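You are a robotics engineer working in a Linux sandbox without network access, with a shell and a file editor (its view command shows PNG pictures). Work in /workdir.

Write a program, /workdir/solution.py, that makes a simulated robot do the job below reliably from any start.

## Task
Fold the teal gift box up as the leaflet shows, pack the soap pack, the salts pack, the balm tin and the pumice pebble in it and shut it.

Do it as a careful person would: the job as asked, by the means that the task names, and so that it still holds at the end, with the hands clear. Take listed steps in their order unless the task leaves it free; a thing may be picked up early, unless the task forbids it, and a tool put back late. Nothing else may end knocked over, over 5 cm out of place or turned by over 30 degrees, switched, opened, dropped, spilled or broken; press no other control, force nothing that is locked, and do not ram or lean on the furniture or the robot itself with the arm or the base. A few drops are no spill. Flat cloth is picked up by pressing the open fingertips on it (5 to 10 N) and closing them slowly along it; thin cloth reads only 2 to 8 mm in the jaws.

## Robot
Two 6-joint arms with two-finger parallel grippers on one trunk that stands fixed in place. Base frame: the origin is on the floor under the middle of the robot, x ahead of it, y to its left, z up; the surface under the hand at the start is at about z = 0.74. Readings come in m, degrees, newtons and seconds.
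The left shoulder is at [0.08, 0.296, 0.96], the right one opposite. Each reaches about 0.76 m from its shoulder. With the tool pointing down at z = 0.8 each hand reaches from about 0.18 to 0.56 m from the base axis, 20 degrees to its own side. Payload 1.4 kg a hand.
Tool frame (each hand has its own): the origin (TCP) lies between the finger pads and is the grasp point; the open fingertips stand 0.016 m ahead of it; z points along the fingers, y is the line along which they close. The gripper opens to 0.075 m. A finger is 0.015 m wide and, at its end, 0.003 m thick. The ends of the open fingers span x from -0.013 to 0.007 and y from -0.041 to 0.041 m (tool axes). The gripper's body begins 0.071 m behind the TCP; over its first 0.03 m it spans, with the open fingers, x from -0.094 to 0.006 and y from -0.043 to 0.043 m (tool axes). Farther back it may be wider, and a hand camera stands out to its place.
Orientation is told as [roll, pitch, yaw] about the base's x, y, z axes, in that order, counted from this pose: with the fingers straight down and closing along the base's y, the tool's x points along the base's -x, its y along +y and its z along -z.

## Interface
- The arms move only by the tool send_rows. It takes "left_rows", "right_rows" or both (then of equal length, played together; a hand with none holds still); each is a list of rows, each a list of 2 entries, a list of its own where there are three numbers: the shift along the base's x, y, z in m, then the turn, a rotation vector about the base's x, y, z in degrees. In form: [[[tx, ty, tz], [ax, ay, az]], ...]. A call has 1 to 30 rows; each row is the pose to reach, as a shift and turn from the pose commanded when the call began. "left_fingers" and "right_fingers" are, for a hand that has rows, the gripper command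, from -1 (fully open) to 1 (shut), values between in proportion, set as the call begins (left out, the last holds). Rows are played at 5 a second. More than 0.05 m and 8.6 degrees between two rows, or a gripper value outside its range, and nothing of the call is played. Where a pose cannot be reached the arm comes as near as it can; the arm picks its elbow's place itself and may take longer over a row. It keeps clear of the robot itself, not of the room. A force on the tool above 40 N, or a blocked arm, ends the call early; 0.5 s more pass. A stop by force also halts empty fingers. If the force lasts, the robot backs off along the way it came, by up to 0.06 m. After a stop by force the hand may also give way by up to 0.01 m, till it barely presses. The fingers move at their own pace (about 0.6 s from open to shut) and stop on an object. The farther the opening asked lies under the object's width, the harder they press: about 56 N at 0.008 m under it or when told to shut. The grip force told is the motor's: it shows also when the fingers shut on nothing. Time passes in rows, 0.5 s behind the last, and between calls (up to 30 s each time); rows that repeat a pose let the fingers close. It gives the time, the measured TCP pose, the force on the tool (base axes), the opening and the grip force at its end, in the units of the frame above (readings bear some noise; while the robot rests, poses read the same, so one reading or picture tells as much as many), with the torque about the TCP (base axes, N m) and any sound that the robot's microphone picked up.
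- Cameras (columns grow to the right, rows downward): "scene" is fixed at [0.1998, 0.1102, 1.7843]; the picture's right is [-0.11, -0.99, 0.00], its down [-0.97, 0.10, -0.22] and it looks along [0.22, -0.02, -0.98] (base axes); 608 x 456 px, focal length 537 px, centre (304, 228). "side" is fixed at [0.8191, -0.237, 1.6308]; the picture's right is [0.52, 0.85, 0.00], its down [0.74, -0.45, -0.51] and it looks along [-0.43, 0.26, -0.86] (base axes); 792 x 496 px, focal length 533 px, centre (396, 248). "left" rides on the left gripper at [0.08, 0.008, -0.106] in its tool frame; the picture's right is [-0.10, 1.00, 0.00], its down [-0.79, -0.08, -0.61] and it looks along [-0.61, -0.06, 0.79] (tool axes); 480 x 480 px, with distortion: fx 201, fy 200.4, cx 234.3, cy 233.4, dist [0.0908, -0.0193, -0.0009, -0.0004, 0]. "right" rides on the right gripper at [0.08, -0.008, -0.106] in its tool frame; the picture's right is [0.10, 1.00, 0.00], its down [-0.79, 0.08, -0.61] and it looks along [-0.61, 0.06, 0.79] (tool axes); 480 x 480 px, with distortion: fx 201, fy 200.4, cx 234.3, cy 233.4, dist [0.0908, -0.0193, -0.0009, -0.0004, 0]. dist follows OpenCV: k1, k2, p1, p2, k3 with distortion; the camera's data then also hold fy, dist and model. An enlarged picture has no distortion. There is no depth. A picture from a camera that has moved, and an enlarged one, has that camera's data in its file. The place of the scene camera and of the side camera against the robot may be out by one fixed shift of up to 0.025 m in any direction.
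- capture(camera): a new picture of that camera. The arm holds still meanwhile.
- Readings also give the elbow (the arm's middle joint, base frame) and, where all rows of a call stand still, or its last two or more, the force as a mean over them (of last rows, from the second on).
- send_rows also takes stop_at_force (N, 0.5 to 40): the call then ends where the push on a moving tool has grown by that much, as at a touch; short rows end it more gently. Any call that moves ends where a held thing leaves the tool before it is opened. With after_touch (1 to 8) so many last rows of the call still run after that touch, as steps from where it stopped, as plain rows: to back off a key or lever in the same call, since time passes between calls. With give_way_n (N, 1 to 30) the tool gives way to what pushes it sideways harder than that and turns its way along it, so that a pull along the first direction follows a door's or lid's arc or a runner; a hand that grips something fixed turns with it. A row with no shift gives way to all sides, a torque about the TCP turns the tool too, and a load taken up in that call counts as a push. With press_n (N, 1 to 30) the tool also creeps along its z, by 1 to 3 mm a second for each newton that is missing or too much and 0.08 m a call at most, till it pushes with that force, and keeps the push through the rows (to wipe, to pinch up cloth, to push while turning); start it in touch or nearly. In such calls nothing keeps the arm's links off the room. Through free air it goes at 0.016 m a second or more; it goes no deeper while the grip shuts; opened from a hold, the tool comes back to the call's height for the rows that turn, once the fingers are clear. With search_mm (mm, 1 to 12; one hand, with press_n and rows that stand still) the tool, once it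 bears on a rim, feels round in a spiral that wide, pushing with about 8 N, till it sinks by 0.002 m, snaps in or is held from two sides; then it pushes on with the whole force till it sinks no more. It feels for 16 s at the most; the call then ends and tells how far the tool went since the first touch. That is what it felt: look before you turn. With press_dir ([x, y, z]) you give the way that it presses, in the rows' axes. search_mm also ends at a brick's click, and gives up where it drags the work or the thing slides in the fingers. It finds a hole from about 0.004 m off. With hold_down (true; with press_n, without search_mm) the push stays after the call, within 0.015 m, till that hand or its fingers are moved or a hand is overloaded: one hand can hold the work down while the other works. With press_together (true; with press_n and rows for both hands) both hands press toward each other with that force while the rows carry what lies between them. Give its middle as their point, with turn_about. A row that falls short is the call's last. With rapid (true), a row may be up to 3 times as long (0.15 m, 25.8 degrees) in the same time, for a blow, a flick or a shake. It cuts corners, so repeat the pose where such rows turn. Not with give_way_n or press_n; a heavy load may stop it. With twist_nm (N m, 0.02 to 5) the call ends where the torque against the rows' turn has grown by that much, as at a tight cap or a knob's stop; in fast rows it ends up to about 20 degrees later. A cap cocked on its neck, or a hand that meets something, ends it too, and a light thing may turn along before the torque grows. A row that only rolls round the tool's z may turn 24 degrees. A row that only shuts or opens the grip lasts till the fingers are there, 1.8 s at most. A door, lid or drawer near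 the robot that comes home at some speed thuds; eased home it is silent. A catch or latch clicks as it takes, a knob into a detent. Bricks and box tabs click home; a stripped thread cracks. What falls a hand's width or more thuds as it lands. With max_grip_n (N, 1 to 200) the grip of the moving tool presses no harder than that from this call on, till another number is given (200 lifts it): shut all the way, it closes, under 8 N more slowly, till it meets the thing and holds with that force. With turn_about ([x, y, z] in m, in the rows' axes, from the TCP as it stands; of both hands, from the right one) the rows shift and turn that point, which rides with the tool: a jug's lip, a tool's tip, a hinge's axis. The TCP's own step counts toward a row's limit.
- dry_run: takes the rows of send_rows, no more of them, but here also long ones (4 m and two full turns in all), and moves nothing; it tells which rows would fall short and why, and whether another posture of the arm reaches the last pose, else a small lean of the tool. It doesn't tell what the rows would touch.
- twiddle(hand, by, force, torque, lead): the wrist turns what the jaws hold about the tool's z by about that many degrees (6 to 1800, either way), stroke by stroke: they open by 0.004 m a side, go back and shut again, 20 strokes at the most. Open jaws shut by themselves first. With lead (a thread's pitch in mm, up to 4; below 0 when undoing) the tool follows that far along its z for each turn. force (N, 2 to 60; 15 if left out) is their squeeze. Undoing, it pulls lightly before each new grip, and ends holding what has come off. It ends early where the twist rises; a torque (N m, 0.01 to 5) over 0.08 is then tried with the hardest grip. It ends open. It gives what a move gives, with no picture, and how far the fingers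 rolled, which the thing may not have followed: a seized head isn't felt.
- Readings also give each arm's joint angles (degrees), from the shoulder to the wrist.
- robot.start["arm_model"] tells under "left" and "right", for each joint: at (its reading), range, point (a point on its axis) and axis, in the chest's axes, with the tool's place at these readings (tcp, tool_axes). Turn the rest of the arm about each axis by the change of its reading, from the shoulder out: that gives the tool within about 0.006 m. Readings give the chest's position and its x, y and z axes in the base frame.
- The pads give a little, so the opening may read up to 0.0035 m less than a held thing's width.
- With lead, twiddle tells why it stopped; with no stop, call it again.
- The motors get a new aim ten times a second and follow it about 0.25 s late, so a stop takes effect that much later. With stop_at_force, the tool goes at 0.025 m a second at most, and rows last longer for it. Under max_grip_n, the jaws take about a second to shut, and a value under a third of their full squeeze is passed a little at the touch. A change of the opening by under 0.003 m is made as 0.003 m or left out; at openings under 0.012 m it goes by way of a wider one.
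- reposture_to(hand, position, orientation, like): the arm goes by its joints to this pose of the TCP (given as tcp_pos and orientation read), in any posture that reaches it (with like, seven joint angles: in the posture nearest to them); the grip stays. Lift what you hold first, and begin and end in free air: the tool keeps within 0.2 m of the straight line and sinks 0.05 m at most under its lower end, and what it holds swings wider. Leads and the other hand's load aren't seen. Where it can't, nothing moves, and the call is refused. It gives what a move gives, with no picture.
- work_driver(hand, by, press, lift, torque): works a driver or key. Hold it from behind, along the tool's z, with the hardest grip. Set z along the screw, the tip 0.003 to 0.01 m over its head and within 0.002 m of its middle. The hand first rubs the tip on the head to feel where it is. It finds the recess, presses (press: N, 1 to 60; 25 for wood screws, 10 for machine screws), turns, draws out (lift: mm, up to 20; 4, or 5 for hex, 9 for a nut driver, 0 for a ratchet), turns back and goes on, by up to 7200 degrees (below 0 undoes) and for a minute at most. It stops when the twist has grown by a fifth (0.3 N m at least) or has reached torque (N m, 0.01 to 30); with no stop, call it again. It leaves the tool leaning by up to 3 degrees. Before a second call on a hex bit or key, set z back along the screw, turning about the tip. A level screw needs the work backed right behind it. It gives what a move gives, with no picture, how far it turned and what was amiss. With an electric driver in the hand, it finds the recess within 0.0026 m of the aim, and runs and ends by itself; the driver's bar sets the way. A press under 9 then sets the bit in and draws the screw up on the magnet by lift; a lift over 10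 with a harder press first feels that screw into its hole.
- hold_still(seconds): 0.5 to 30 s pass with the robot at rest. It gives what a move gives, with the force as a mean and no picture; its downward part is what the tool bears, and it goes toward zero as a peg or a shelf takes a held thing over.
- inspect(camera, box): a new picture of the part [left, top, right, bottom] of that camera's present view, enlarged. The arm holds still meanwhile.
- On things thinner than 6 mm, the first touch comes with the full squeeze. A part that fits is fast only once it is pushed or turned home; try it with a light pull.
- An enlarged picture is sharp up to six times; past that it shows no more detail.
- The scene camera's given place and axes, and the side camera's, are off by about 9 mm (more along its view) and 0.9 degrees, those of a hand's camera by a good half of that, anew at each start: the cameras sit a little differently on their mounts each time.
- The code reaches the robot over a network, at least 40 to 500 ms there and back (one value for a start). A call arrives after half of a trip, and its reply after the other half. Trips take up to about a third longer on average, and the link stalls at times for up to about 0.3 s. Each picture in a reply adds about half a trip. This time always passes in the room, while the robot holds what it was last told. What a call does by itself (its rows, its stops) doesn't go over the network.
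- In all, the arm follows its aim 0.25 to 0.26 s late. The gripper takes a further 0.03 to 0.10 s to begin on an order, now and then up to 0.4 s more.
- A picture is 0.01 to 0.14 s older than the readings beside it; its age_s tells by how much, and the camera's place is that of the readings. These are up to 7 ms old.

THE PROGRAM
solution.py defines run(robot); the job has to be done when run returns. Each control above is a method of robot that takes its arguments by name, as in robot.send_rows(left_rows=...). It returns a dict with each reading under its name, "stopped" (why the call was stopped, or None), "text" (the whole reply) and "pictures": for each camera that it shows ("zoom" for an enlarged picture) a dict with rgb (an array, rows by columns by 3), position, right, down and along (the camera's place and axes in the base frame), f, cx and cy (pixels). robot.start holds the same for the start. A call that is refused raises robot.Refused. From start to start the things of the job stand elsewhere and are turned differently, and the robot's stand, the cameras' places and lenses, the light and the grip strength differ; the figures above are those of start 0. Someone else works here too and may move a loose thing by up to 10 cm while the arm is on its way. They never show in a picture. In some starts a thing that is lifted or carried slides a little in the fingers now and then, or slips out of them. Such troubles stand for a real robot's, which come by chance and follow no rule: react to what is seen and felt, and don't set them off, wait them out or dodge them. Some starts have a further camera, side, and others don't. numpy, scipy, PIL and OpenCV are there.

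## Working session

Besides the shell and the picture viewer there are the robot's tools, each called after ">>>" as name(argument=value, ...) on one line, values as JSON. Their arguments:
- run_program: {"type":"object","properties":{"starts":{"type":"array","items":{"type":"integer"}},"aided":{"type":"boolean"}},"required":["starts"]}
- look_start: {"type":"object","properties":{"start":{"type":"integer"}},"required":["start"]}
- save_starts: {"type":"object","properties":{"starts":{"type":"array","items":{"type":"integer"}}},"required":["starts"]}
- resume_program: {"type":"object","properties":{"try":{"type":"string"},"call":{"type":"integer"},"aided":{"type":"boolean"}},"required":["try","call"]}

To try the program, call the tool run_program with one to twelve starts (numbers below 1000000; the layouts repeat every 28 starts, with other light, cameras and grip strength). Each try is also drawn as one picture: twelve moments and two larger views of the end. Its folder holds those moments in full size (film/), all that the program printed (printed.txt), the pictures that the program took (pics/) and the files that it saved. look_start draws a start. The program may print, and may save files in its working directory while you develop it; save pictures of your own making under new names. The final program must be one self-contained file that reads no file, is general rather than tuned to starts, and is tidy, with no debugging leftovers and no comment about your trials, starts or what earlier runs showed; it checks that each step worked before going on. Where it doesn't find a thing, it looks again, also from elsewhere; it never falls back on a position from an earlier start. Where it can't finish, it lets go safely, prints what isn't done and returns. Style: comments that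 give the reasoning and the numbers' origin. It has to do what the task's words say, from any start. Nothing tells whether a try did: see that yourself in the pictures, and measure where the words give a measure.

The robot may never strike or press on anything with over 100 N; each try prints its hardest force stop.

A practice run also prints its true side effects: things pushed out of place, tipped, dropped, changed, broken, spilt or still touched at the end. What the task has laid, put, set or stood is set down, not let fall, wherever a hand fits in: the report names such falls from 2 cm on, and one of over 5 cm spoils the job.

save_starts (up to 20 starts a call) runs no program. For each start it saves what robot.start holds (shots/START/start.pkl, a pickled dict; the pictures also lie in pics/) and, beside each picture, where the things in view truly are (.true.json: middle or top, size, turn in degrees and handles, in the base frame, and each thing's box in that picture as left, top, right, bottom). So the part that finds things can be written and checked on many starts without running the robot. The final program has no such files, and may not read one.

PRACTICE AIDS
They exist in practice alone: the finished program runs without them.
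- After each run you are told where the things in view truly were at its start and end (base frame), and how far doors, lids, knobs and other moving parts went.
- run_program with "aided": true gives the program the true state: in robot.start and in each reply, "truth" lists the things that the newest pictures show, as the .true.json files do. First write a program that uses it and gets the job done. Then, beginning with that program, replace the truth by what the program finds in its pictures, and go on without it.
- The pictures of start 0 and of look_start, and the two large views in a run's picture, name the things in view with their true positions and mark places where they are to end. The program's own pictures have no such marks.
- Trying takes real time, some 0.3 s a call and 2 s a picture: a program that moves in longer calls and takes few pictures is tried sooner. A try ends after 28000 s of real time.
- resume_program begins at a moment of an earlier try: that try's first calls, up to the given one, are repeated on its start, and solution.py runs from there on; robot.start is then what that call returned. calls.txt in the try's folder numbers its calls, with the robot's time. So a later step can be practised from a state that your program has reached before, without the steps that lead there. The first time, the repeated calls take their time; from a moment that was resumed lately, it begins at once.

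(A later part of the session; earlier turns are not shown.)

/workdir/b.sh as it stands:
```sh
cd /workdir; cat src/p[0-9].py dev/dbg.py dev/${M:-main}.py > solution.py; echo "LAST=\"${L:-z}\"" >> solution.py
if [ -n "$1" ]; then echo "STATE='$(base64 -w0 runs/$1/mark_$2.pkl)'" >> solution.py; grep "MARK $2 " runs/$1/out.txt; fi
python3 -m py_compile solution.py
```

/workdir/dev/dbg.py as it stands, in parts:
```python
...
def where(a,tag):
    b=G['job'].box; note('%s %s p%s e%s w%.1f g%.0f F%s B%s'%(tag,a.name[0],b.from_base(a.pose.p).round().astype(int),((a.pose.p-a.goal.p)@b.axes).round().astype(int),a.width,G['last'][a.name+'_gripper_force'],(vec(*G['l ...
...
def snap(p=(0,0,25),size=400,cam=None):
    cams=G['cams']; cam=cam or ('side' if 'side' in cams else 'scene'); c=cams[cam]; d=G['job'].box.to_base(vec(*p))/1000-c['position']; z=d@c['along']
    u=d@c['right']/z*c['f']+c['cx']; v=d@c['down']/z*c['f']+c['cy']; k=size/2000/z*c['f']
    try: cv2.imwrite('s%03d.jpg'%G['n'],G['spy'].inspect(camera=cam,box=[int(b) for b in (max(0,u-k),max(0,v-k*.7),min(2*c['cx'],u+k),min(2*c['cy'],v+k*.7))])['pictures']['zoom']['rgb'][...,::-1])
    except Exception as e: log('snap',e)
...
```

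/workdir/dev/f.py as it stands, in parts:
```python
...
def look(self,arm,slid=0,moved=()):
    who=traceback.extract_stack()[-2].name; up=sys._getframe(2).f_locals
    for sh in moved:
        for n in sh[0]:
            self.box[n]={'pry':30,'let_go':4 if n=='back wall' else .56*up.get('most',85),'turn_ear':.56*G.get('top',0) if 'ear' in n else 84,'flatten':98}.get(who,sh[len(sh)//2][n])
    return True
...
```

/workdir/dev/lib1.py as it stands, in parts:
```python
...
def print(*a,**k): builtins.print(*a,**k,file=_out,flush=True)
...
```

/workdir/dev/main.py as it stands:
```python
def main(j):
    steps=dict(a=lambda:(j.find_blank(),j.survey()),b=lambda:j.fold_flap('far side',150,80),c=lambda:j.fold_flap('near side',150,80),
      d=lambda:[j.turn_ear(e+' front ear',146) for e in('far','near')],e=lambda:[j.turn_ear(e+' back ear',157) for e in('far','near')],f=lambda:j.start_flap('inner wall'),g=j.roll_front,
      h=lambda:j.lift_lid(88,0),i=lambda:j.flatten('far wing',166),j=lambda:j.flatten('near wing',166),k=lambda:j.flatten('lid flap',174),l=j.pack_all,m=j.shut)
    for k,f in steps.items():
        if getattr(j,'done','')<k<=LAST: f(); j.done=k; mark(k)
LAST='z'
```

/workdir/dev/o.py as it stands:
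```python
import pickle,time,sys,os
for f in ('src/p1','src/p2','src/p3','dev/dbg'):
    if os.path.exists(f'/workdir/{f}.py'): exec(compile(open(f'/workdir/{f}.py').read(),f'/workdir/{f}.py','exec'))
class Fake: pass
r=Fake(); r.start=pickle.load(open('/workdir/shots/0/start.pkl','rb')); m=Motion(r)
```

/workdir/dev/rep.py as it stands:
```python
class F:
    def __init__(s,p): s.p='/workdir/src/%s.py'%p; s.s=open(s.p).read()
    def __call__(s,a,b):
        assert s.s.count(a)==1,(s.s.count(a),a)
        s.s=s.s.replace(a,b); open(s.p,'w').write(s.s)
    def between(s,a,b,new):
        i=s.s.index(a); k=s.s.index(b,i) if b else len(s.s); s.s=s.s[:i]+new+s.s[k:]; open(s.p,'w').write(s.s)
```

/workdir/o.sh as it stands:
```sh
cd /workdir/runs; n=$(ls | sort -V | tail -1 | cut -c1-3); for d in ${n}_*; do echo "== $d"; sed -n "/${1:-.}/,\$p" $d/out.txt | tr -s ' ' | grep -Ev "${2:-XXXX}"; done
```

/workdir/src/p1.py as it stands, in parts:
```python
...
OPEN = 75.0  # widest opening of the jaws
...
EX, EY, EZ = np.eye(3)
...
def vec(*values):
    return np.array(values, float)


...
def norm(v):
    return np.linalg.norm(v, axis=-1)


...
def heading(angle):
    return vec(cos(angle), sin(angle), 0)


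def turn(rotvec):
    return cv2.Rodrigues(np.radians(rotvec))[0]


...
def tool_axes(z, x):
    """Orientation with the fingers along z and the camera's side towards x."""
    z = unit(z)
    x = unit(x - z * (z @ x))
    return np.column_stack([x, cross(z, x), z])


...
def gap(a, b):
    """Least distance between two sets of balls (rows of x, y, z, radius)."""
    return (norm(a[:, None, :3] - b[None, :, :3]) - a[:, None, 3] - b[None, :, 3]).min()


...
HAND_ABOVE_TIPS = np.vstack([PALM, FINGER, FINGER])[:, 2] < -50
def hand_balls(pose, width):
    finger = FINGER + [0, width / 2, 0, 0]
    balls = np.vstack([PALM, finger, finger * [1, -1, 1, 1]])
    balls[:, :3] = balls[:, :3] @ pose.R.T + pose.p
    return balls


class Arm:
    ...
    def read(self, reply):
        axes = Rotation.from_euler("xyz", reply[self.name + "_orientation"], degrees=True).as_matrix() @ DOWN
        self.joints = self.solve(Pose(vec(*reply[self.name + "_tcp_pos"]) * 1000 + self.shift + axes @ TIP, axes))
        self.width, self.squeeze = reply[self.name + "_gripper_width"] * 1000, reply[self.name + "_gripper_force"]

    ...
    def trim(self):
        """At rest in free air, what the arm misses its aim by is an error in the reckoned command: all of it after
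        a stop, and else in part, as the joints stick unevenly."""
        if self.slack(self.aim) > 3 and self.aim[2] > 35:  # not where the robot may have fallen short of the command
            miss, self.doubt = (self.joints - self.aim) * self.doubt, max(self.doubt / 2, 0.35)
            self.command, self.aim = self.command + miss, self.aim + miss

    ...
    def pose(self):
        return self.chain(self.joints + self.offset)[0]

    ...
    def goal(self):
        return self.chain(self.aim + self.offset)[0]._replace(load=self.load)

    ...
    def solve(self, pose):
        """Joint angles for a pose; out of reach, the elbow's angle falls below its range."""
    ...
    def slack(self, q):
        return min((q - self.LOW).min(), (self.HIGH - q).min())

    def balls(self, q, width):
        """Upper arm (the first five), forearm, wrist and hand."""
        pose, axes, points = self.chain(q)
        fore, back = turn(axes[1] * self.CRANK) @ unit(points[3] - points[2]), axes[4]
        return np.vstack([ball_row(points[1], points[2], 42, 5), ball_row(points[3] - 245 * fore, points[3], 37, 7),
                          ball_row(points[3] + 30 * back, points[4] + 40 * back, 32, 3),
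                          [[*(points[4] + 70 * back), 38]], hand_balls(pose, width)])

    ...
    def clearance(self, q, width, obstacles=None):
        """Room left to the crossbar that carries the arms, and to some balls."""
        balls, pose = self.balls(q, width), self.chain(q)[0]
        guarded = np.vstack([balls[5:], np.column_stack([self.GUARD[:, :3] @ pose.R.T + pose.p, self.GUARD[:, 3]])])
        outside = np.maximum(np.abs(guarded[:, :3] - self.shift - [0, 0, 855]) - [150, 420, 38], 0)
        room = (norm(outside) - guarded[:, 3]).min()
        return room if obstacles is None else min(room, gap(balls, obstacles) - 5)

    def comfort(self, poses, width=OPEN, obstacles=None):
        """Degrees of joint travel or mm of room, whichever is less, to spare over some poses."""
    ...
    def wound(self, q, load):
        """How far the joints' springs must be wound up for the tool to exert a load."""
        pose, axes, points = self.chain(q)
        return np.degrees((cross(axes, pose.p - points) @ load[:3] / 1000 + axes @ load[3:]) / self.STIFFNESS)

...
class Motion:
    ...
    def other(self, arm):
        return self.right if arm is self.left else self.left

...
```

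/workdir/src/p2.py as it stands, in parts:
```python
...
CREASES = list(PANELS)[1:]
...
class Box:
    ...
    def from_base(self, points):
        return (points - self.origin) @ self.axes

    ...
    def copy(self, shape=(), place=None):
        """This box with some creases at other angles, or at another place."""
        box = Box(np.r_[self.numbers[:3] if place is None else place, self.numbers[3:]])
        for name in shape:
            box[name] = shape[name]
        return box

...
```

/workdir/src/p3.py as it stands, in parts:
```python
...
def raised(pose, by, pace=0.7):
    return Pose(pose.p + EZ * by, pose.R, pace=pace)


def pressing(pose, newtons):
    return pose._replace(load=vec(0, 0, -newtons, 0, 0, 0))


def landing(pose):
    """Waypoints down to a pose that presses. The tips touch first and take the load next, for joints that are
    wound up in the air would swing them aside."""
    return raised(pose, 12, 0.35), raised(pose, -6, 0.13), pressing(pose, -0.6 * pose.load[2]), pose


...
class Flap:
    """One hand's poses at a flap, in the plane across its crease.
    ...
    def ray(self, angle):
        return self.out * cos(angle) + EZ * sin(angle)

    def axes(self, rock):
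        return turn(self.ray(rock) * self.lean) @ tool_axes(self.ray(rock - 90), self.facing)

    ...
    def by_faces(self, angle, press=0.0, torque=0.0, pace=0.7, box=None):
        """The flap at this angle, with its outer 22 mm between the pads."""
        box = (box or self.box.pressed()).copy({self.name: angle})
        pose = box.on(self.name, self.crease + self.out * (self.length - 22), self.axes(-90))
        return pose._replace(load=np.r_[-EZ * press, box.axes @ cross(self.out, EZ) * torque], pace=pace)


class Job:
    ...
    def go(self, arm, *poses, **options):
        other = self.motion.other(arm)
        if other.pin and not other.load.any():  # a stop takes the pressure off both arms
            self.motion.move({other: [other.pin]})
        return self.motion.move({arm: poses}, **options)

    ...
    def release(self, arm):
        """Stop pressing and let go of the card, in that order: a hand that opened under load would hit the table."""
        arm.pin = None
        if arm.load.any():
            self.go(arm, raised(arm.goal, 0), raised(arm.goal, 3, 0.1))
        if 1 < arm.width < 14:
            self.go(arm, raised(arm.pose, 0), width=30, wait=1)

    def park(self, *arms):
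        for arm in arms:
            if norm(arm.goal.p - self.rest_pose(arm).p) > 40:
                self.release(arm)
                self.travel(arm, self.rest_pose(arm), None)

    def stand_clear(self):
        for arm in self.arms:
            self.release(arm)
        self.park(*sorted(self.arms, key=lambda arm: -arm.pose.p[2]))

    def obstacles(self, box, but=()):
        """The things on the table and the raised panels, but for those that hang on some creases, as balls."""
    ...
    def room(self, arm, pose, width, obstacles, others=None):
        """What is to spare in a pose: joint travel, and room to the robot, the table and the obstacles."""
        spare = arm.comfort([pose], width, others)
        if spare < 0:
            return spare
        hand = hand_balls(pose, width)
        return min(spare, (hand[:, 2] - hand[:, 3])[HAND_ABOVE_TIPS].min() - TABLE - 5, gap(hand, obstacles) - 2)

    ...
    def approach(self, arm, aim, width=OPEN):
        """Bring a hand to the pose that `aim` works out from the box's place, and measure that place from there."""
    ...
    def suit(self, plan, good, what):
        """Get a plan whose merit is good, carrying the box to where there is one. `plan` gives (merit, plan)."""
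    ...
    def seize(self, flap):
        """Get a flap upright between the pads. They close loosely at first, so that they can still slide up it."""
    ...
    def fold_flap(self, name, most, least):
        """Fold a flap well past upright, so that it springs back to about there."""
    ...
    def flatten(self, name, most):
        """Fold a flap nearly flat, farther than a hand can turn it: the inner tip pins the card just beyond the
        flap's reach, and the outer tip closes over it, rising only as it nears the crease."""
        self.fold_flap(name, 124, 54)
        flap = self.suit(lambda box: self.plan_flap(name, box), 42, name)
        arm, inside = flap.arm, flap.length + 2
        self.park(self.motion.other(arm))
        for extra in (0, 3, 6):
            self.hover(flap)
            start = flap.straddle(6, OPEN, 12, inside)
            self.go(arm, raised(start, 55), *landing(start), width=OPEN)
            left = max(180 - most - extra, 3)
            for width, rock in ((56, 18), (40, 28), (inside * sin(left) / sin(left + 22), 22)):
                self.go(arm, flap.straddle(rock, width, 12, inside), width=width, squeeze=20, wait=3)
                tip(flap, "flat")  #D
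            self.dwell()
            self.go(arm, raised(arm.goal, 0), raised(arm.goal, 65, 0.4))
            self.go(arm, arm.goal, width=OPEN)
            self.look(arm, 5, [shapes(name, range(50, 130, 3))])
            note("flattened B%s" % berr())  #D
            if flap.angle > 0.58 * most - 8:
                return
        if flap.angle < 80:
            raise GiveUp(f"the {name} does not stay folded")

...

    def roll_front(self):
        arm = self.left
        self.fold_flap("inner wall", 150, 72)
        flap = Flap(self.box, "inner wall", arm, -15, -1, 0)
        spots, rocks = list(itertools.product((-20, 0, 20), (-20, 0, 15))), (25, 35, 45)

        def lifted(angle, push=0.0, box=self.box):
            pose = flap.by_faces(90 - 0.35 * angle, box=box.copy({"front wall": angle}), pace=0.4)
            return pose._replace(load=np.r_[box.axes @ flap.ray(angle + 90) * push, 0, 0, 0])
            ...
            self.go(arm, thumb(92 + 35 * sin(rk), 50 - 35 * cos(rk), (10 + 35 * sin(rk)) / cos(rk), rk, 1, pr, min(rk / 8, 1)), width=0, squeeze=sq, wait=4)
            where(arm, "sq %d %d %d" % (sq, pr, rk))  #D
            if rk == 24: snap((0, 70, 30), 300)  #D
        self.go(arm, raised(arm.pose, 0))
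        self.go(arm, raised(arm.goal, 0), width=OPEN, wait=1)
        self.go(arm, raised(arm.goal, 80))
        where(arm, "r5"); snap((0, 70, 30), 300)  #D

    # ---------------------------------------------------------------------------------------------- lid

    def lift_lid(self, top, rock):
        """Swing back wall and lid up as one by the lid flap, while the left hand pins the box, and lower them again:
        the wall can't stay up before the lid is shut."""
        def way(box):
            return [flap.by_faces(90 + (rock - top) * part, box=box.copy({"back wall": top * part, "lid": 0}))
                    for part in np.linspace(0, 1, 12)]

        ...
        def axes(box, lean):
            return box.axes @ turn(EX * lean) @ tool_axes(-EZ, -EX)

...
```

>>> resume_program(try="054_start0", call=250, aided=true)

```text
start 0: the program ran to its end; ended at 764 s after 58 calls; force stops 0; side effects: gift box is still touched; picture: runs/063_start0/film.png
truly, at the start (base frame, m): teal gift box middle [0.386, 0.062, 0.741], turned -159.0 degrees; soap pack middle [0.326, 0.433, 0.751], turned -120.0 degrees; teal gift box inside top [0.387, 0.061, 0.743], turned -159.0 degrees; salts pack middle [0.531, -0.302, 0.751], turned -141.0 degrees; balm tin middle [0.316, -0.292, 0.75], turned 1.0 degrees; pumice pebble middle [0.446, 0.416, 0.751], turned 67.0 degrees; teal gift box inner wall middle [0.325, 0.221, 0.741], turned to 0.0 degrees (shut 90.0, open 0.0); teal gift box right back ear middle [0.311, -0.091, 0.741], turned to 0.0 degrees (shut 90.0, open 0.0); teal gift box wall top middle [0.335, 0.196, 0.741], turned to -0.0 degrees (shut 90.0, open 0.0); teal gift box front wall middle [0.344, 0.17, 0.741], turned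 to -0.0 degrees (shut 90.0, open 0.0); teal gift box right lid wing middle [0.361, -0.194, 0.741], turned to 0.0 degrees (shut 90.0, open 0.0); teal gift box back wall middle [0.428, -0.046, 0.741], turned to -0.0 degrees (shut 90.0, open 0.0); teal gift box right side middle [0.269, 0.017, 0.741], turned to 0.0 degrees (shut 90.0, open 0.0); teal gift box left front ear middle [0.461, 0.217, 0.741], turned to -0.0 degrees (shut 90.0, open 0.0); teal gift box right front ear middle [0.227, 0.126, 0.741], turned to -0.0 degrees (shut 90.0, open 0.0); teal gift box lid middle [0.468, -0.149, 0.741], turned to 0.0 degrees (shut 90.0, open 0.0)
truly, at the end (base frame, m): teal gift box middle [0.412, 0.077, 0.741], turned 173.0 degrees; soap pack middle [0.326, 0.433, 0.751], turned -120.0 degrees; teal gift box inside top [0.412, 0.075, 0.743], turned 173.0 degrees; salts pack middle [0.53, -0.307, 0.751], turned -146.0 degrees; balm tin middle [0.315, -0.294, 0.75], turned 1.0 degrees; pumice pebble middle [0.446, 0.416, 0.751], turned 67.0 degrees; teal gift box inner wall middle [0.424, 0.175, 0.791], turned to 85.4 degrees (shut 90.0, open 0.0); teal gift box wall top middle [0.427, 0.198, 0.783], turned to 31.1 degrees (shut 90.0, open 0.0); teal gift box front wall middle [0.425, 0.183, 0.761], turned to 52.3 degrees (shut 90.0, open 0.0); teal gift box right side middle [0.309, 0.09, 0.766], turned to 85.6 degrees (shut 90.0, open 0.0); teal gift box right front ear middle [0.349, 0.176, 0.768], turned to 86.4 degrees (shut 90.0, open 0.0); teal gift box left side middle [0.513, 0.064, 0.766], turned to 88.0 degrees (shut 90.0, open 0.0); teal gift box left front ear middle [0.496, 0.157, 0.767], turned to 86.7 degrees (shut 90.0, open 0.0); teal gift box right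 back ear middle [0.325, 0.0, 0.767], turned to 91.9 degrees (shut 90.0, open 0.0); teal gift box back wall middle [0.397, -0.038, 0.742], turned to 0.0 degrees (shut 90.0, open 0.0); teal gift box left back ear middle [0.476, -0.018, 0.766], turned to 93.5 degrees (shut 90.0, open 0.0)
truly, parts that move: teal gift box inner wall turns from 90 (shut) to 0 (open) degrees: 0 at the start, 0 to 141.9 on the way, 85.4 at the end; teal gift box right back ear turns from 90 (shut) to 0 (open) degrees: 0 at the start, 0 to 92.3 on the way, 91.9 at the end; teal gift box wall top turns from 90 (shut) to 0 (open) degrees: -0 at the start, -0 to 60.3 on the way, 31.1 at the end; teal gift box front wall turns from 90 (shut) to 0 (open) degrees: -0 at the start, -0.9 to 90.6 on the way, 52.3 at the end; teal gift box right lid wing turns from 90 (shut) to 0 (open) degrees: 0 at the start, 0 to 0.2 on the way, 0.2 at the end; teal gift box back wall turns from 90 (shut) to 0 (open) degrees: -0 at the start, -0.1 to 1.5 on the way, 0 at the end; teal gift box right side turns from 90 (shut) to 0 (open) degrees: 0 at the start, 0 to 88 on the way, 85.6 at the end; teal gift box left front ear turns from 90 (shut) to 0 (open) degrees: -0 at the start, -0 to 90.6 on the way, 86.7 at the end
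```

```bash
cd /workdir && ./o.sh "front up" holder
```

```text
== 063_start0
287 front up l p[-17 109 61] e[-2 1 -5] w2.2 g56 F[-9 9 -3] B[ 4 -3 0] fw68/0 wt4/0 iw54/90 ffe87/87
292 rest l p[ -5 150 92] e[-2 2 1] w74.4 g0 F[-9 -4 0] B[ 5 -2 0] fw33/36 iw69/70
293 A l p[-5 57 66] e[ 0 -6 4] w74.9 g1 F[ 8 8 -2] B[ 3 -7 0] fw90/36 iw75/70 ffe90/88 nfe90/91
294 B1 l p[-7 64 58] e[-2 -8 5] w49.9 g1 F[-8 1 2] B[ 2 -9 0] 
295 B2 l p[-5 70 53] e[ 0 -9 8] w30.0 g1 F[-2 5 4] B[ 2 -10 0] 
296 C l p[-5 65 30] e[ 0 -10 6] w30.7 g3 F[ 0 4 11] B[ 2 -10 0] wt13/0 iw121/70
297 D l p[-4 75 28] e[ 1 -8 13] w19.0 g19 F[ 0 0 14] B[ 2 -10 0] wt28/0 iw125/70 ns86/84
298 sq 40 8 0 l p[-4 79 25] e[ 1 -8 10] w12.0 g29 F[ 4 -3 14] B[ 2 -10 0] wt44/0
299 sq 30 14 8 l p[-5 80 23] e[ 0 -9 8] w9.6 g34 F[-6 1 18] B[ 2 -10 0] wt58/0 iw121/70
300 sq 31 14 16 l p[-5 81 22] e[ 0 -11 9] w12.5 g35 F[-3 3 19] B[ 2 -10 0] 
301 sq 32 14 24 l p[-5 82 22] e[ 0 -12 9] w16.8 g35 F[-2 2 19] B[ 2 -10 0] 
303 sq 33 20 30 l p[-5 83 20] e[ 0 -13 9] w20.2 g37 F[-6 4 26] B[ 2 -10 0] 
304 sq 15 10 0 l p[-4 80 6] e[ 1 -7 -9] w8.9 g14 F[ 6 -4 2] B[ 2 -10 0] 
307 r5 l p[ 1 75 90] e[ 4 -5 4] w74.9 g0 F[-2 0 -3] B[ 2 -10 0] fw52/36 wt31/0 iw85/70 ffe87/88 nfe86/91
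MARK g 308 T763
```

```bash
cd /workdir; cat > dev/r2.py <<'E'
exec(open('/workdir/dev/o.py').read())
r.start=pickle.load(open('shots/0/start.pkl','rb')); j=Job(r)
for n in CREASES:
    if 'side' in n or 'ear' in n: j.box[n]=88
for place in((406,50,-6),(406,85,-6),(392,50,-13)):
  j.box.numbers[:3]=place; box=j.box; flap=Flap(box,'inner wall',j.left,0,-1,0); obst=j.obstacles(box,['far front ear','near front ear'])
  res=[]
  for xl,xr in((-5,-60),(20,-60),(-5,60),(-40,50),(-50,60),(-5,0),(-30,20)):
   for cam in(1,-1):
    work=[box.pose(vec(xl,86,18),flap.axes(0),vec(0,0,-8)),box.pose(vec(xl,84,53),tool_axes(-EZ,EY*cam),vec(0,0,-30)),box.pose(vec(xl,84,70),tool_axes(-EZ,EY*cam-EX))]
    o=j.left; others=np.vstack([o.balls(q+o.wound(q,p.load),20) for p in work for q in[o.solve(p)]]); others=others[others[:,3]>10]
    for rock in(20,30,40):
      best=max((j.room(j.right,pressing(box.pose(vec(xr,74,4),turn(EX*rock)@turn(heading(yaw+90)*lean)@tool_axes(-EZ,heading(yaw))),12),0,obst,others),yaw,lean) for yaw in range(0,360,30) for lean in(0,-12,15,28))
      res.append('%d/%d c%d r%d: %.0f y%d l%d'%(xl,xr,cam,rock,*best)+' L%.0f'%o.comfort(work)) if best[0]>3 else 0
  print(place,' | '.join(res))
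E
python3 dev/r2.py
```

```text
(406, 50, -6) -5/60 c-1 r30: 6 y210 l28 L14 | -40/50 c-1 r30: 6 y210 l28 L13 | -40/50 c-1 r40: 10 y210 l15 L13 | -50/60 c1 r40: 4 y330 l15 L38 | -50/60 c-1 r30: 6 y210 l28 L12 | -50/60 c-1 r40: 7 y330 l15 L12 | -5/0 c-1 r40: 4 y180 l0 L14 | -30/20 c-1 r40: 7 y180 l15 L13
(406, 85, -6) -5/60 c-1 r30: 5 y210 l28 L19 | -5/60 c-1 r40: 7 y330 l15 L19 | -40/50 c-1 r30: 6 y210 l28 L18 | -40/50 c-1 r40: 10 y210 l15 L18 | -50/60 c1 r40: 9 y330 l15 L40 | -50/60 c-1 r30: 6 y210 l28 L18 | -50/60 c-1 r40: 10 y330 l15 L18 | -5/0 c-1 r40: 4 y180 l0 L19 | -30/20 c-1 r40: 7 y150 l15 L19
(392, 50, -13) -5/60 c-1 r30: 5 y210 l28 L21 | -5/60 c-1 r40: 7 y330 l15 L21 | -40/50 c1 r40: 4 y330 l15 L38 | -40/50 c-1 r30: 6 y210 l28 L20 | -40/50 c-1 r40: 10 y210 l15 L20 | -50/60 c1 r40: 10 y330 l15 L39 | -50/60 c-1 r30: 6 y210 l28 L20 | -50/60 c-1 r40: 10 y330 l15 L20 | -5/0 c-1 r40: 4 y180 l0 L21 | -30/20 c-1 r40: 7 y180 l15 L20
```

```bash
cd /workdir && python3 - <<'E'
exec(open('/workdir/dev/rep.py').read())
rep=F('p3')
rep.between('''    def roll_front(self):''','''    # ---------------------------------------------------------------------------------------------- lid''','''    def pin(self, arm, aim, press):
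        """Pin the box to the table with a hand's closed fingertips."""
        self.park(self.motion.other(arm))
        self.approach(arm, lambda: raised(aim(), 50), 0)
        arm.pin = pressing(aim(), press)
        self.go(arm, *landing(arm.pin))

    def roll_front(self):
        arm, helper = self.left, self.right
        self.fold_flap("inner wall", 150, 72)
        flap = Flap(self.box, "inner wall", arm, -30, -1, 0)

        def lifted(angle, push=0.0, box=self.box):
            pose = flap.by_faces(90 - 0.35 * angle, box=box.copy({"front wall": angle}), pace=0.4)
            return pose._replace(load=np.r_[box.axes @ flap.ray(angle + 90) * push, 0, 0, 0])

        def thumb(y, z, width, rock=0.0, push=0.0, press=0.0, box=self.box):
            tip = vec(-35, y, z)
            return box.pose(tip - flap.ray(rock) * width / 2, flap.axes(rock), vec(0, -push, -press), tip, pace=0.4)

        def finger(x, y, z=4.0, push=0.0, box=self.box):
            axes = turn(EX * 42) @ turn(heading(300) * 15) @ tool_axes(-EZ, heading(210))
            return box.pose(vec(x, y, z), axes, EY * push, pace=0.3)

        def ridge(y, z, press=0.0, box=self.box):
            return box.pose(vec(-40, y, z), tool_axes(-EZ, -EY), -EZ * press)

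        def plan(box):
            work = [lifted(0, 0, box), lifted(60, 3, box), thumb(90, 15, 17, box=box), thumb(90, 35, OPEN, -45, box=box), ridge(84, 50, 30, box)]
            return min(arm.comfort(work), helper.comfort([finger(-20, -20, box=box), finger(50, 75, box=box)])), None

        self.suit(plan, 8, "front wall")
        self.pin(helper, lambda: finger(-20, -20), 22)
        where(self.right, "holder")  #D
        self.seize(flap)
        self.go(arm, *[lifted(angle, 4 if angle < 20 else 2) for angle in np.linspace(0, 54, 7)], wait=5)
        where(arm, "front up"); where(self.right, "holder")  #D
        self.go(arm, lifted(44), lifted(30))
        self.go(arm, raised(arm.pose, 0), width=OPEN, wait=1)
        self.go(arm, arm.goal._replace(p=arm.goal.p - 45 * arm.goal.R[:, 2]), thumb(170, 100, OPEN, -20), thumb(175, 65, OPEN, -45))
        self.look(arm, 5, [[{"front wall": a, "inner wall": b} for a in range(15, 50, 5) for b in range(55, 100, 7)]])
        arm.trim()
        where(arm, "rest")  #D
        self.go(arm, thumb(175, 10, OPEN, -45), thumb(135, 10, OPEN, -45), thumb(118, 24, OPEN, -45, 3),
                thumb(107, 31, OPEN, -45, 5), thumb(90, 33, OPEN, -45, 6), wait=1)
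        where(arm, "A")  #D
        self.go(arm, thumb(90, 33, 50, -45, 6), width=50, wait=1)
        self.go(arm, thumb(90, 33, 30, -42, 6, 2), width=30, wait=1)
        where(arm, "B2")  #D
        self.go(arm, thumb(90, 33, 30, -20, 5, 5), thumb(90, 31, 30, 0, 4, 6), thumb(90, 22, 30, 0, 3, 8), wait=1)
        where(arm, "C")  #D
        self.go(arm, thumb(90, 13, 17, 0, 1, 8), width=17, wait=2)
        self.go(arm, thumb(88, 13, 10, 0, 0, 8), width=0, squeeze=50, wait=5)
        where(arm, "D")  #D
        arm.pin = pressing(arm.pose, 8)
        self.go(arm, arm.pin)
        wall = self.box.from_base(arm.pose.p)[1]
        where(arm, "wall")  #D
        self.release(helper)
        self.go(helper, raised(helper.goal, 14), finger(50, wall - 30, 20), finger(50, wall - 5, 20, 2), wait=2)
        where(helper, "touch")  #D
        foot = self.box.from_base(helper.pose.p)[1] - 5
        helper.pin = pressing(finger(50, foot), 10)
        self.go(helper, finger(50, foot, 20), *landing(helper.pin))
        where(helper, "stop"); snap((0, 70, 30), 300)  #D
        arm.pin = None
        self.go(arm, raised(arm.pose, 0))
        self.go(arm, arm.goal, width=40, wait=2)
        where(arm, "open")  #D
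        self.go(arm, raised(arm.goal, 55, 0.4), ridge(wall, 78))
        self.go(arm, ridge(wall - 2, 72), width=0, wait=3)
        where(arm, "over"); snap((0, 70, 30), 300)  #D
        self.go(arm, *landing(ridge(wall - 2, 54, 8)))
        for press in (8, 15, 22, 29):
            self.go(arm, ridge(wall - 3, 51, press), wait=2)
            where(arm, "press %d" % press)  #D
        snap((0, 70, 30), 300)  #D
        self.release(arm)
        self.go(arm, raised(arm.goal, 30))
        self.stand_clear()
        where(arm, "r5"); snap((0, 70, 30), 300)  #D

''')
rep('''        self.park(self.motion.other(arm))
        self.approach(arm, lambda: raised(self.box.pose(spot, axes), 50), 0)
        arm.pin = pressing(self.box.pose(spot, axes), press)
        self.go(arm, *landing(arm.pin))

    def ear_pose''','''        self.pin(arm, lambda: self.box.pose(spot, axes), press)

    def ear_pose''')
E
python3 dev/f.py 0 5; L=g ./b.sh 054_start0 f
```

```text
   !! ['rf:27', 'roll_front:661'] slack 56 clear -22
   !! ['rf:27', 'roll_front:665'] slack 55 clear -25
   !! ['rf:27', 'roll_front:668'] slack 49 clear -20
   !! ['rf:27', 'roll_front:669'] slack 49 clear -17
   !! ['rf:27', 'roll_front:671'] slack 18 clear -14
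0 ok 202 [406.  50.  -6.] T622  inner wall(406, 85, -6) lid(406, 50, -6)
   !! ['rf:27', 'roll_front:661'] slack 44 clear -21
   !! ['rf:27', 'roll_front:665'] slack 62 clear -25
   !! ['rf:27', 'roll_front:668'] slack 47 clear -20
   !! ['rf:27', 'roll_front:669'] slack 47 clear -17
   !! ['rf:27', 'roll_front:671'] slack 20 clear -14
5 ok 257 [406.  50.  -6.] T669  far side(406, 50, 0) near side(392, 50, -13) lid(406, 50, -6)
MARK f 250 T622
```

```bash
cd /workdir && cat > dev/r2.py <<'E'
exec(open('/workdir/dev/o.py').read())
r.start=pickle.load(open('shots/0/start.pkl','rb')); j=Job(r)
for n in CREASES:
    if 'side' in n or 'ear' in n: j.box[n]=88
L,R=j.left,j.right
def both(a,p,w): q=a.solve(p); return np.vstack([a.balls(q,w),a.balls(q+a.wound(q,p.load),w)])
for place in((406,60,-6),):
  j.box.numbers[:3]=place; box=j.box; obst=j.obstacles(box,['far front ear','near front ear'])
  for xl,xr,ll in((-35,50,0),(-45,55,0),(-55,60,0),(-45,55,12),(-35,50,15),(-45,30,15)):
    flap=Flap(box,'inner wall',j.left,0,-1,ll)
    work=[box.pose(vec(xl,86,20),flap.axes(0),vec(0,0,-8)),box.pose(vec(xl,84,53),tool_axes(-EZ,-EY),vec(0,0,-30)),box.pose(vec(xl,84,70),tool_axes(-EZ,-EY-EX))]
    os_=[both(L,p,20) for p in work]; res=[]
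    for rock in(30,42,50):
      def ev(yaw,lean):
        p=pressing(box.pose(vec(xr,74,4),turn(EX*rock)@turn(heading(yaw+90)*lean)@tool_axes(-EZ,heading(yaw))),10)
        b=np.vstack([both(R,p,0),both(R,raised(p,16),0)]); g=[round(gap(b,o)) for o in os_]; rm=round(j.room(R,p,0,obst))
        return min(*g,rm+12),g,rm,yaw,lean
      res.append((rock,max(ev(yaw,lean) for yaw in range(0,360,15) for lean in(0,-12,15,28))[1:]))
    print(xl,xr,ll,res, 'fixed',)
E
python3 dev/r2.py
```

```text
-35 50 0 [(30, ([2, 1, 2], -15, 150, -12)), (42, ([3, 17, 59], -2, 180, -12)), (50, ([6, 13, 44], -4, 195, 15))] fixed
-45 55 0 [(30, ([-1, 0, 25], -10, 180, 0)), (42, ([15, 23, 62], -2, 180, -12)), (50, ([9, 49, 55], -3, 210, 15))] fixed
-55 60 0 [(30, ([8, 4, 53], -2, 180, -12)), (42, ([27, 31, 66], -2, 180, -12)), (50, ([26, 62, 82], -2, 195, -12))] fixed
-45 55 12 [(30, ([12, 9, 39], -6, 195, 0)), (42, ([37, 23, 62], -2, 180, -12)), (50, ([25, 64, 63], -1, 210, -12))] fixed
-35 50 15 [(30, ([1, 30, 29], -2, 210, -12)), (42, ([32, 17, 59], -2, 180, -12)), (50, ([14, 49, 47], 0, 225, 0))] fixed
-45 30 15 [(30, ([-4, 6, 32], -2, 195, -12)), (42, ([25, 13, 55], -6, 180, -12)), (50, ([12, 39, 44], 2, 210, 0))] fixed
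```

```bash
cd /workdir && cat > dev/r2.py <<'E'
exec(open('/workdir/dev/o.py').read())
from scipy.optimize import differential_evolution as de
r.start=pickle.load(open('shots/0/start.pkl','rb')); j=Job(r)
for n in CREASES:
    if 'side' in n or 'ear' in n: j.box[n]=88
L,R=j.left,j.right
def both(a,p,w): q=a.solve(p); return np.vstack([a.balls(q,w),a.balls(q+a.wound(q,p.load),w)])
j.box.numbers[:3]=(406,60,-6); box=j.box; obst=j.obstacles(box,['far front ear','near front ear'])
for rock,ll in((40,0),(48,0),(40,10),(48,10)):
  flap=Flap(box,'inner wall',j.left,0,-1,ll)
  def ev(x,show=0):
    xl,xr,yaw,lean=x
    os_=[both(L,p,20) for p in (box.pose(vec(xl,86,20),flap.axes(0),vec(0,0,-8)),box.pose(vec(xl,84,53),tool_axes(-EZ,-EY),vec(0,0,-30)))]
    p=pressing(box.pose(vec(xr,74,4),turn(EX*rock)@turn(heading(yaw+90)*lean)@tool_axes(-EZ,heading(yaw))),10)
    b=np.vstack([R.balls(R.solve(p),0),both(R,raised(p,14)._replace(load=vec(0,2,0,0,0,0)),0)]); g=[gap(b,o) for o in os_]; rm=j.room(R,p,0,obst)
    if show: print(rock,ll,x.round(),np.round(g),round(rm),'z',(p.R[:,2]@box.axes).round(2).tolist(),'x',(p.R[:,0]@box.axes).round(2).tolist())
    return -min(*g,rm+12)
  ev(de(ev,[(-55,40),(-70,70),(0,360),(-25,35)],maxiter=25,popsize=15,seed=1,polish=False).x,1)
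E
time python3 dev/r2.py
```

```text
40 0 [-12.  65. 114. -22.] [23. 18.] 0 z [-0.15, 0.86, -0.48] x [-0.37, 0.41, 0.84]
48 0 [-46.  69. 155. -16.] [41. 39.] -1 z [-0.26, 0.79, -0.55] x [-0.87, 0.06, 0.49]
40 10 [-26.  43. 115. -24.] [23. 13.] 0 z [-0.17, 0.87, -0.47] x [-0.39, 0.37, 0.84]
48 10 [-51.  54. 156. -20.] [42. 40.] 0 z [-0.31, 0.79, -0.53] x [-0.86, 0.01, 0.51]
real	0m29.750s
user	0m29.795s
sys	0m0.068s
```

```bash
cd /workdir && cat > dev/r3.py <<'E'
exec(open('/workdir/dev/r2.py').read().split('for rock,ll')[0])
for xr,rock,yaw,lean in((69,48,155,-16),(55,42,180,-12),(30,42,180,-12),(50,42,210,15),(40,45,150,0),(40,45,120,0),(40,45,90,0),(40,45,270,0)):
    p=pressing(box.pose(vec(xr,74,4),turn(EX*rock)@turn(heading(yaw+90)*lean)@tool_axes(-EZ,heading(yaw))),10)
    h=hand_balls(p,0); q=R.solve(p); d=norm(h[:,None,:3]-obst[None,:,:3])-h[:,None,3]-obst[None,:,3]; i,k=np.unravel_index(d.argmin(),d.shape)
    print(xr,rock,yaw,lean,'slack %.0f bar %.0f table %.0f obst %.0f'%(R.slack(q),R.clearance(q,0),(h[:,2]-h[:,3])[HAND_ABOVE_TIPS].min()-745,d.min()),box.from_base(h[i,:3]).round(),box.from_base(obst[k,:3]).round())
E
python3 dev/r3.py
```

```text
69 48 155 -16 slack 3 bar 174 table -26 obst -15 [100.  27.  49.] [103.  27.  49.]
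55 42 180 -12 slack -2 bar 168 table 15 obst -11 [102.  50.  49.] [103.  54.  49.]
30 42 180 -12 slack 20 bar 195 table 15 obst -4 [97.  5. 81.] [103.  -0.  49.]
50 42 210 15 slack 58 bar 174 table 14 obst 10 [83. -8. 65.] [103. -14.  49.]
40 45 150 0 slack 37 bar 192 table 1 obst -3 [ 78. -23.  70.] [103. -27.  49.]
40 45 120 0 slack 7 bar 212 table -11 obst -2 [91. -6. 54.] [103.  -0.  49.]
40 45 90 0 slack -24 bar 199 table -13 obst 11 [ 40. -56.  72.] [ 53. -90.  42.]
40 45 270 0 slack 51 bar 213 table 7 obst -15 [ 40. -81.  37.] [ 48. -90.  33.]
```

```bash
cd /workdir && sed -i 's/rm=j.room(R,p,0,obst)/h=hand_balls(p,0); rm=min(R.slack(R.solve(p))-5,(h[:,2]-h[:,3])[HAND_ABOVE_TIPS].min()-743,gap(h,obst))/' dev/r2.py && sed -i 's/for rock,ll in.*/for rock,ll in((35,0),(45,0),(35,12),(45,12)):/' dev/r2.py && python3 dev/r2.py
```

```text
35 0 [-53.  53. 163. -18.] [19.  8.] -7 z [-0.3, 0.62, -0.72] x [-0.91, 0.05, 0.42]
45 0 [ 30. -67. 356. -20.] [26.  8.] -6 z [0.34, 0.65, -0.68] x [0.94, -0.29, 0.19]
35 12 [-53.  37. 191.  -6.] [12. 11.] -2 z [-0.1, 0.55, -0.83] x [-0.98, -0.21, -0.02]
45 12 [-55.  60. 235.   7.] [16. 47.] 3 z [0.07, 0.77, -0.63] x [-0.56, -0.49, -0.66]
```

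```bash
cd /workdir && sed -i 's/for rock,ll in.*/for rock,ll in((38,22),(45,18),(45,24)):/; s/return -min(\*g,rm+12)/return -min(*g,2*rm+12)/' dev/r2.py && python3 dev/r2.py
```

```text
38 22 [-54.  63. 246.  -0.] [26. 28.] 7 z [-0.0, 0.61, -0.79] x [-0.41, -0.72, -0.56]
45 18 [-55.  57. 232.   6.] [23. 49.] 6 z [0.06, 0.76, -0.65] x [-0.62, -0.48, -0.63]
45 24 [-54.  54. 233.   5.] [28. 43.] 8 z [0.05, 0.75, -0.66] x [-0.59, -0.51, -0.62]
```

```bash
cd /workdir && python3 - <<'E'
exec(open('/workdir/dev/rep.py').read())
rep=F('p3')
rep('''        flap = Flap(self.box, "inner wall", arm, -30, -1, 0)
''','''        flap, leaning = (Flap(self.box, "inner wall", arm, -30, -1, lean) for lean in (0, 22))
''')
rep('''            tip = vec(-35, y, z)
            return box.pose(tip - flap.ray(rock) * width / 2, flap.axes(rock),''','''            tip = vec(-50, y, z)
            return box.pose(tip - flap.ray(rock) * width / 2, leaning.axes(rock),''')
rep('''            axes = turn(EX * 42) @ turn(heading(300) * 15) @ tool_axes(-EZ, heading(210))
''','''            axes = turn(EX * 42) @ (tool_axes(-EZ, heading(242)) if y > 0 else tool_axes(vec(0.22, 0.13, -1), heading(210)))
''')
rep("vec(-40, y, z), tool_axes(-EZ, -EY)","vec(-50, y, z), tool_axes(-EZ, -EY)")
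rep.s=rep.s.replace("finger(50,","finger(58,"); rep("thumb(90, 15, 17, box","thumb(90, 13, 17, box")
E
python3 dev/f.py 0 5; L=g ./b.sh 054_start0 f
```

```text
0 ok 202 [406.  50.  -6.] T624  inner wall(406, 85, -6) lid(406, 50, -6)
5 ok 257 [406.  50.  -6.] T671  far side(406, 50, 0) near side(392, 50, -13) lid(406, 50, -6)
MARK f 250 T622
```

>>> resume_program(try="054_start0", call=250, aided=true)

```text
start 0: the program ran to its end; ended at 789 s after 71 calls; force stops 0; side effects: none; picture: runs/064_start0/film.png
truly, at the start (base frame, m): teal gift box middle [0.386, 0.062, 0.741], turned -159.0 degrees; soap pack middle [0.326, 0.433, 0.751], turned -120.0 degrees; teal gift box inside top [0.387, 0.061, 0.743], turned -159.0 degrees; salts pack middle [0.531, -0.302, 0.751], turned -141.0 degrees; balm tin middle [0.316, -0.292, 0.75], turned 1.0 degrees; pumice pebble middle [0.446, 0.416, 0.751], turned 67.0 degrees; teal gift box inner wall middle [0.325, 0.221, 0.741], turned to 0.0 degrees (shut 90.0, open 0.0); teal gift box right back ear middle [0.311, -0.091, 0.741], turned to 0.0 degrees (shut 90.0, open 0.0); teal gift box wall top middle [0.335, 0.196, 0.741], turned to -0.0 degrees (shut 90.0, open 0.0); teal gift box front wall middle [0.344, 0.17, 0.741], turned to -0.0 degrees (shut 90.0, open 0.0); teal gift box right lid wing middle [0.361, -0.194, 0.741], turned to 0.0 degrees (shut 90.0, open 0.0); teal gift box back wall middle [0.428, -0.046, 0.741], turned to -0.0 degrees (shut 90.0, open 0.0); teal gift box right side middle [0.269, 0.017, 0.741], turned to 0.0 degrees (shut 90.0, open 0.0); teal gift box left front ear middle [0.461, 0.217, 0.741], turned to -0.0 degrees (shut 90.0, open 0.0); teal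 gift box right front ear middle [0.227, 0.126, 0.741], turned to -0.0 degrees (shut 90.0, open 0.0); teal gift box lid middle [0.468, -0.149, 0.741], turned to 0.0 degrees (shut 90.0, open 0.0)
truly, at the end (base frame, m): teal gift box middle [0.411, 0.099, 0.742], turned 177.0 degrees; soap pack middle [0.326, 0.433, 0.751], turned -120.0 degrees; teal gift box inside top [0.411, 0.097, 0.743], turned 177.0 degrees; salts pack middle [0.53, -0.307, 0.751], turned -146.0 degrees; balm tin middle [0.316, -0.292, 0.75], turned 1.0 degrees; pumice pebble middle [0.446, 0.416, 0.751], turned 67.0 degrees; teal gift box wall top middle [0.417, 0.22, 0.783], turned to 37.7 degrees (shut 90.0, open 0.0); teal gift box lid flap middle [0.394, -0.225, 0.757], turned to 50.8 degrees (shut 90.0, open 0.0); teal gift box right front ear middle [0.342, 0.193, 0.767], turned to 85.2 degrees (shut 90.0, open 0.0); teal gift box inner wall middle [0.416, 0.196, 0.79], turned to 80.5 degrees (shut 90.0, open 0.0); teal gift box front wall middle [0.416, 0.205, 0.761], turned to 52.6 degrees (shut 90.0, open 0.0); teal gift box left front ear middle [0.488, 0.185, 0.766], turned to 86.7 degrees (shut 90.0, open 0.0); teal gift box right lid wing middle [0.283, -0.124, 0.742], turned to 0.2 degrees (shut 90.0, open 0.0); teal gift box right side middle [0.308, 0.105, 0.766], turned to 87.2 degrees (shut 90.0, open 0.0); teal gift box lid middle [0.399, -0.127, 0.741], turned to 0.0 degrees (shut 90.0, open 0.0)
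truly, parts that move: teal gift box inner wall turns from 90 (shut) to 0 (open) degrees: 0 at the start, 0 to 142.5 on the way, 80.5 at the end; teal gift box right back ear turns from 90 (shut) to 0 (open) degrees: 0 at the start, 0 to 92.3 on the way, 91.9 at the end; teal gift box wall top turns from 90 (shut) to 0 (open) degrees: -0 at the start, -0 to 76.8 on the way, 37.7 at the end; teal gift box front wall turns from 90 (shut) to 0 (open) degrees: -0 at the start, -0.9 to 90.6 on the way, 52.6 at the end; teal gift box right lid wing turns from 90 (shut) to 0 (open) degrees: 0 at the start, 0 to 0.2 on the way, 0.2 at the end; teal gift box back wall turns from 90 (shut) to 0 (open) degrees: -0 at the start, -0.8 to 1.5 on the way, -0 at the end; teal gift box right side turns from 90 (shut) to 0 (open) degrees: 0 at the start, 0 to 88.3 on the way, 87.2 at the end; teal gift box left front ear turns from 90 (shut) to 0 (open) degrees: -0 at the start, -0 to 90.4 on the way, 86.7 at the end
```

```bash
cd /workdir && ./o.sh "front up" holder
```

```text
== 064_start0
287 front up l p[-33 110 61] e[-3 -1 -4] w1.9 g56 F[-9 8 -4] B[ 4 -3 0] fw66/0 wt4/0 iw54/91
292 rest l p[-52 150 92] e[-2 2 0] w74.4 g0 F[-4 -4 0] B[ 5 -2 0] fw32/35 iw69/70
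293 A l p[-52 61 65] e[-2 -2 5] w74.9 g2 F[ 5 7 -3] B[ 4 -4 0] fw90/35 iw75/70 ffe90/87 nfe90/91
295 B2 l p[-52 73 50] e[-2 -6 7] w30.2 g1 F[-5 3 2] B[ 3 -8 1] wt6/0 iw85/70
296 C l p[-51 67 28] e[-1 -8 6] w31.0 g5 F[-2 3 15] B[ 3 -8 1] wt17/0 iw122/70
298 D l p[-50 81 16] e[ 0 -2 3] w8.4 g42 F[-2 -2 9] B[ 3 -8 1] wt57/0 ns88/85
299 wall l p[-50 80 17] e[ 0 -1 1] w8.4 g42 F[ 6 -3 0] B[ 3 -8 1] 
301 touch r p[58 78 25] e[0 3 5] w0.0 g38 F[-11 -13 1] B[ 2 -6 1] wt59/0 iw121/70
302 stop r p[57 70 6] e[-1 -3 2] w0.0 g38 F[8 9 7] B[ 2 -5 1] 
305 open l p[-50 83 23] e[2 1 5] w40.3 g0 F[ 3 -1 -4] B[ 1 -5 1] wt47/0
307 over l p[-48 77 75] e[ 2 -1 3] w0.0 g40 F[1 0 3] B[ 1 -5 1] wt46/0
310 press 8 l p[-50 77 55] e[0 0 4] w0.0 g40 F[-2 2 13] B[ 1 -5 1] wt46/0
311 press 15 l p[-51 78 54] e[-1 0 3] w0.0 g40 F[ 0 0 18] B[ 1 -5 1] wt52/0 iw114/70
312 press 22 l p[-51 77 52] e[-1 0 1] w0.0 g40 F[-2 2 23] B[ 1 -5 1] wt61/0 iw106/70
313 press 29 l p[-56 78 46] e[-6 1 -5] w0.0 g40 F[-1 1 27] B[ 1 -5 1] wt75/0 iw92/70
320 r5 l p[-183 374 206] e[3 1 6] w0.0 g40 F[2 0 2] B[ 3 13 4] fw53/35 wt38/0 iw80/70 lf51/52 fs?/88 ffe87/87 fbe?/93 nfe85/91 nbe?/92
MARK g 321 T788
```

```bash
cd /workdir; python3 - <<'E'
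exec(open('/workdir/dev/rep.py').read())
rep=F('p3')
rep.between('''        for press in (8, 15, 22, 29):''','''        snap((0, 70, 30), 300)  #D
        self.release(arm)''','''        arm.pin = ridge(wall - 3, 51, 22)
        self.go(arm, arm.pin, wait=2)
        where(arm, "press")  #D
        helper.pin = None
        self.go(helper, finger(58, foot), finger(58, foot - 24, 24))
        where(helper, "back")  #D
        self.go(helper, finger(58, foot - 24, 17), finger(58, foot + 5, 17, 3), wait=2)
        where(helper, "push")  #D
        for press in (26, 30, 34, 38):
            self.go(arm, ridge(wall - 3, 50, press), wait=3)
            where(arm, "press %d" % press)  #D
        self.go(helper, finger(58, foot + 5, 17, 8), wait=2)
        where(helper, "push")  #D
        self.go(helper, finger(58, foot + 5, 17, 13), wait=2)
        where(helper, "push")  #D
        self.go(helper, finger(58, foot - 15, 25))
''')
E
L=g ./b.sh 054_start0 f
```

```text
MARK f 250 T622
```

>>> resume_program(try="054_start0", call=250, aided=true)

```text
start 0: the program ran to its end; ended at 802 s after 78 calls; force stops 0; side effects: none; picture: runs/065_start0/film.png
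truly, at the start (base frame, m): teal gift box middle [0.386, 0.062, 0.741], turned -159.0 degrees; soap pack middle [0.326, 0.433, 0.751], turned -120.0 degrees; teal gift box inside top [0.387, 0.061, 0.743], turned -159.0 degrees; salts pack middle [0.531, -0.302, 0.751], turned -141.0 degrees; balm tin middle [0.316, -0.292, 0.75], turned 1.0 degrees; pumice pebble middle [0.446, 0.416, 0.751], turned 67.0 degrees; teal gift box inner wall middle [0.325, 0.221, 0.741], turned to 0.0 degrees (shut 90.0, open 0.0); teal gift box right back ear middle [0.311, -0.091, 0.741], turned to 0.0 degrees (shut 90.0, open 0.0); teal gift box wall top middle [0.335, 0.196, 0.741], turned to -0.0 degrees (shut 90.0, open 0.0); teal gift box front wall middle [0.344, 0.17, 0.741], turned to -0.0 degrees (shut 90.0, open 0.0); teal gift box right lid wing middle [0.361, -0.194, 0.741], turned to 0.0 degrees (shut 90.0, open 0.0); teal gift box back wall middle [0.428, -0.046, 0.741], turned to -0.0 degrees (shut 90.0, open 0.0); teal gift box right side middle [0.269, 0.017, 0.741], turned to 0.0 degrees (shut 90.0, open 0.0); teal gift box left front ear middle [0.461, 0.217, 0.741], turned to -0.0 degrees (shut 90.0, open 0.0); teal gift box right front ear middle [0.227, 0.126, 0.741], turned to -0.0 degrees (shut 90.0, open 0.0); teal gift box lid middle [0.468, -0.149, 0.741], turned to 0.0 degrees (shut 90.0, open 0.0)
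truly, at the end (base frame, m): teal gift box middle [0.426, 0.093, 0.742], turned -172.0 degrees; soap pack middle [0.326, 0.433, 0.751], turned -120.0 degrees; teal gift box inside top [0.426, 0.092, 0.743], turned -172.0 degrees; salts pack middle [0.53, -0.307, 0.751], turned -146.0 degrees; balm tin middle [0.316, -0.292, 0.75], turned 1.0 degrees; pumice pebble middle [0.446, 0.416, 0.751], turned 67.0 degrees; teal gift box wall top middle [0.41, 0.213, 0.783], turned to 38.6 degrees (shut 90.0, open 0.0); teal gift box inner wall middle [0.413, 0.19, 0.79], turned to 79.0 degrees (shut 90.0, open 0.0); teal gift box right front ear middle [0.341, 0.173, 0.767], turned to 85.3 degrees (shut 90.0, open 0.0); teal gift box front wall middle [0.412, 0.199, 0.761], turned to 52.5 degrees (shut 90.0, open 0.0); teal gift box lid flap middle [0.469, -0.229, 0.757], turned to 50.7 degrees (shut 90.0, open 0.0); teal gift box right lid wing middle [0.342, -0.15, 0.742], turned to 0.2 degrees (shut 90.0, open 0.0); teal gift box left front ear middle [0.487, 0.192, 0.766], turned to 86.7 degrees (shut 90.0, open 0.0); teal gift box right side middle [0.324, 0.08, 0.766], turned to 86.7 degrees (shut 90.0, open 0.0); teal gift box lid middle [0.456, -0.131, 0.741], turned to 0.0 degrees (shut 90.0, open 0.0)
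truly, parts that move: teal gift box inner wall turns from 90 (shut) to 0 (open) degrees: 0 at the start, 0 to 142.9 on the way, 79 at the end; teal gift box right back ear turns from 90 (shut) to 0 (open) degrees: 0 at the start, 0 to 92.3 on the way, 91.9 at the end; teal gift box wall top turns from 90 (shut) to 0 (open) degrees: -0 at the start, -0 to 74.5 on the way, 38.6 at the end; teal gift box front wall turns from 90 (shut) to 0 (open) degrees: -0 at the start, -0.9 to 90.6 on the way, 52.5 at the end; teal gift box right lid wing turns from 90 (shut) to 0 (open) degrees: 0 at the start, 0 to 0.2 on the way, 0.2 at the end; teal gift box back wall turns from 90 (shut) to 0 (open) degrees: -0 at the start, -0.8 to 1.5 on the way, -0 at the end; teal gift box right side turns from 90 (shut) to 0 (open) degrees: 0 at the start, 0 to 88.3 on the way, 86.7 at the end; teal gift box left front ear turns from 90 (shut) to 0 (open) degrees: -0 at the start, -0 to 91 on the way, 86.7 at the end
```

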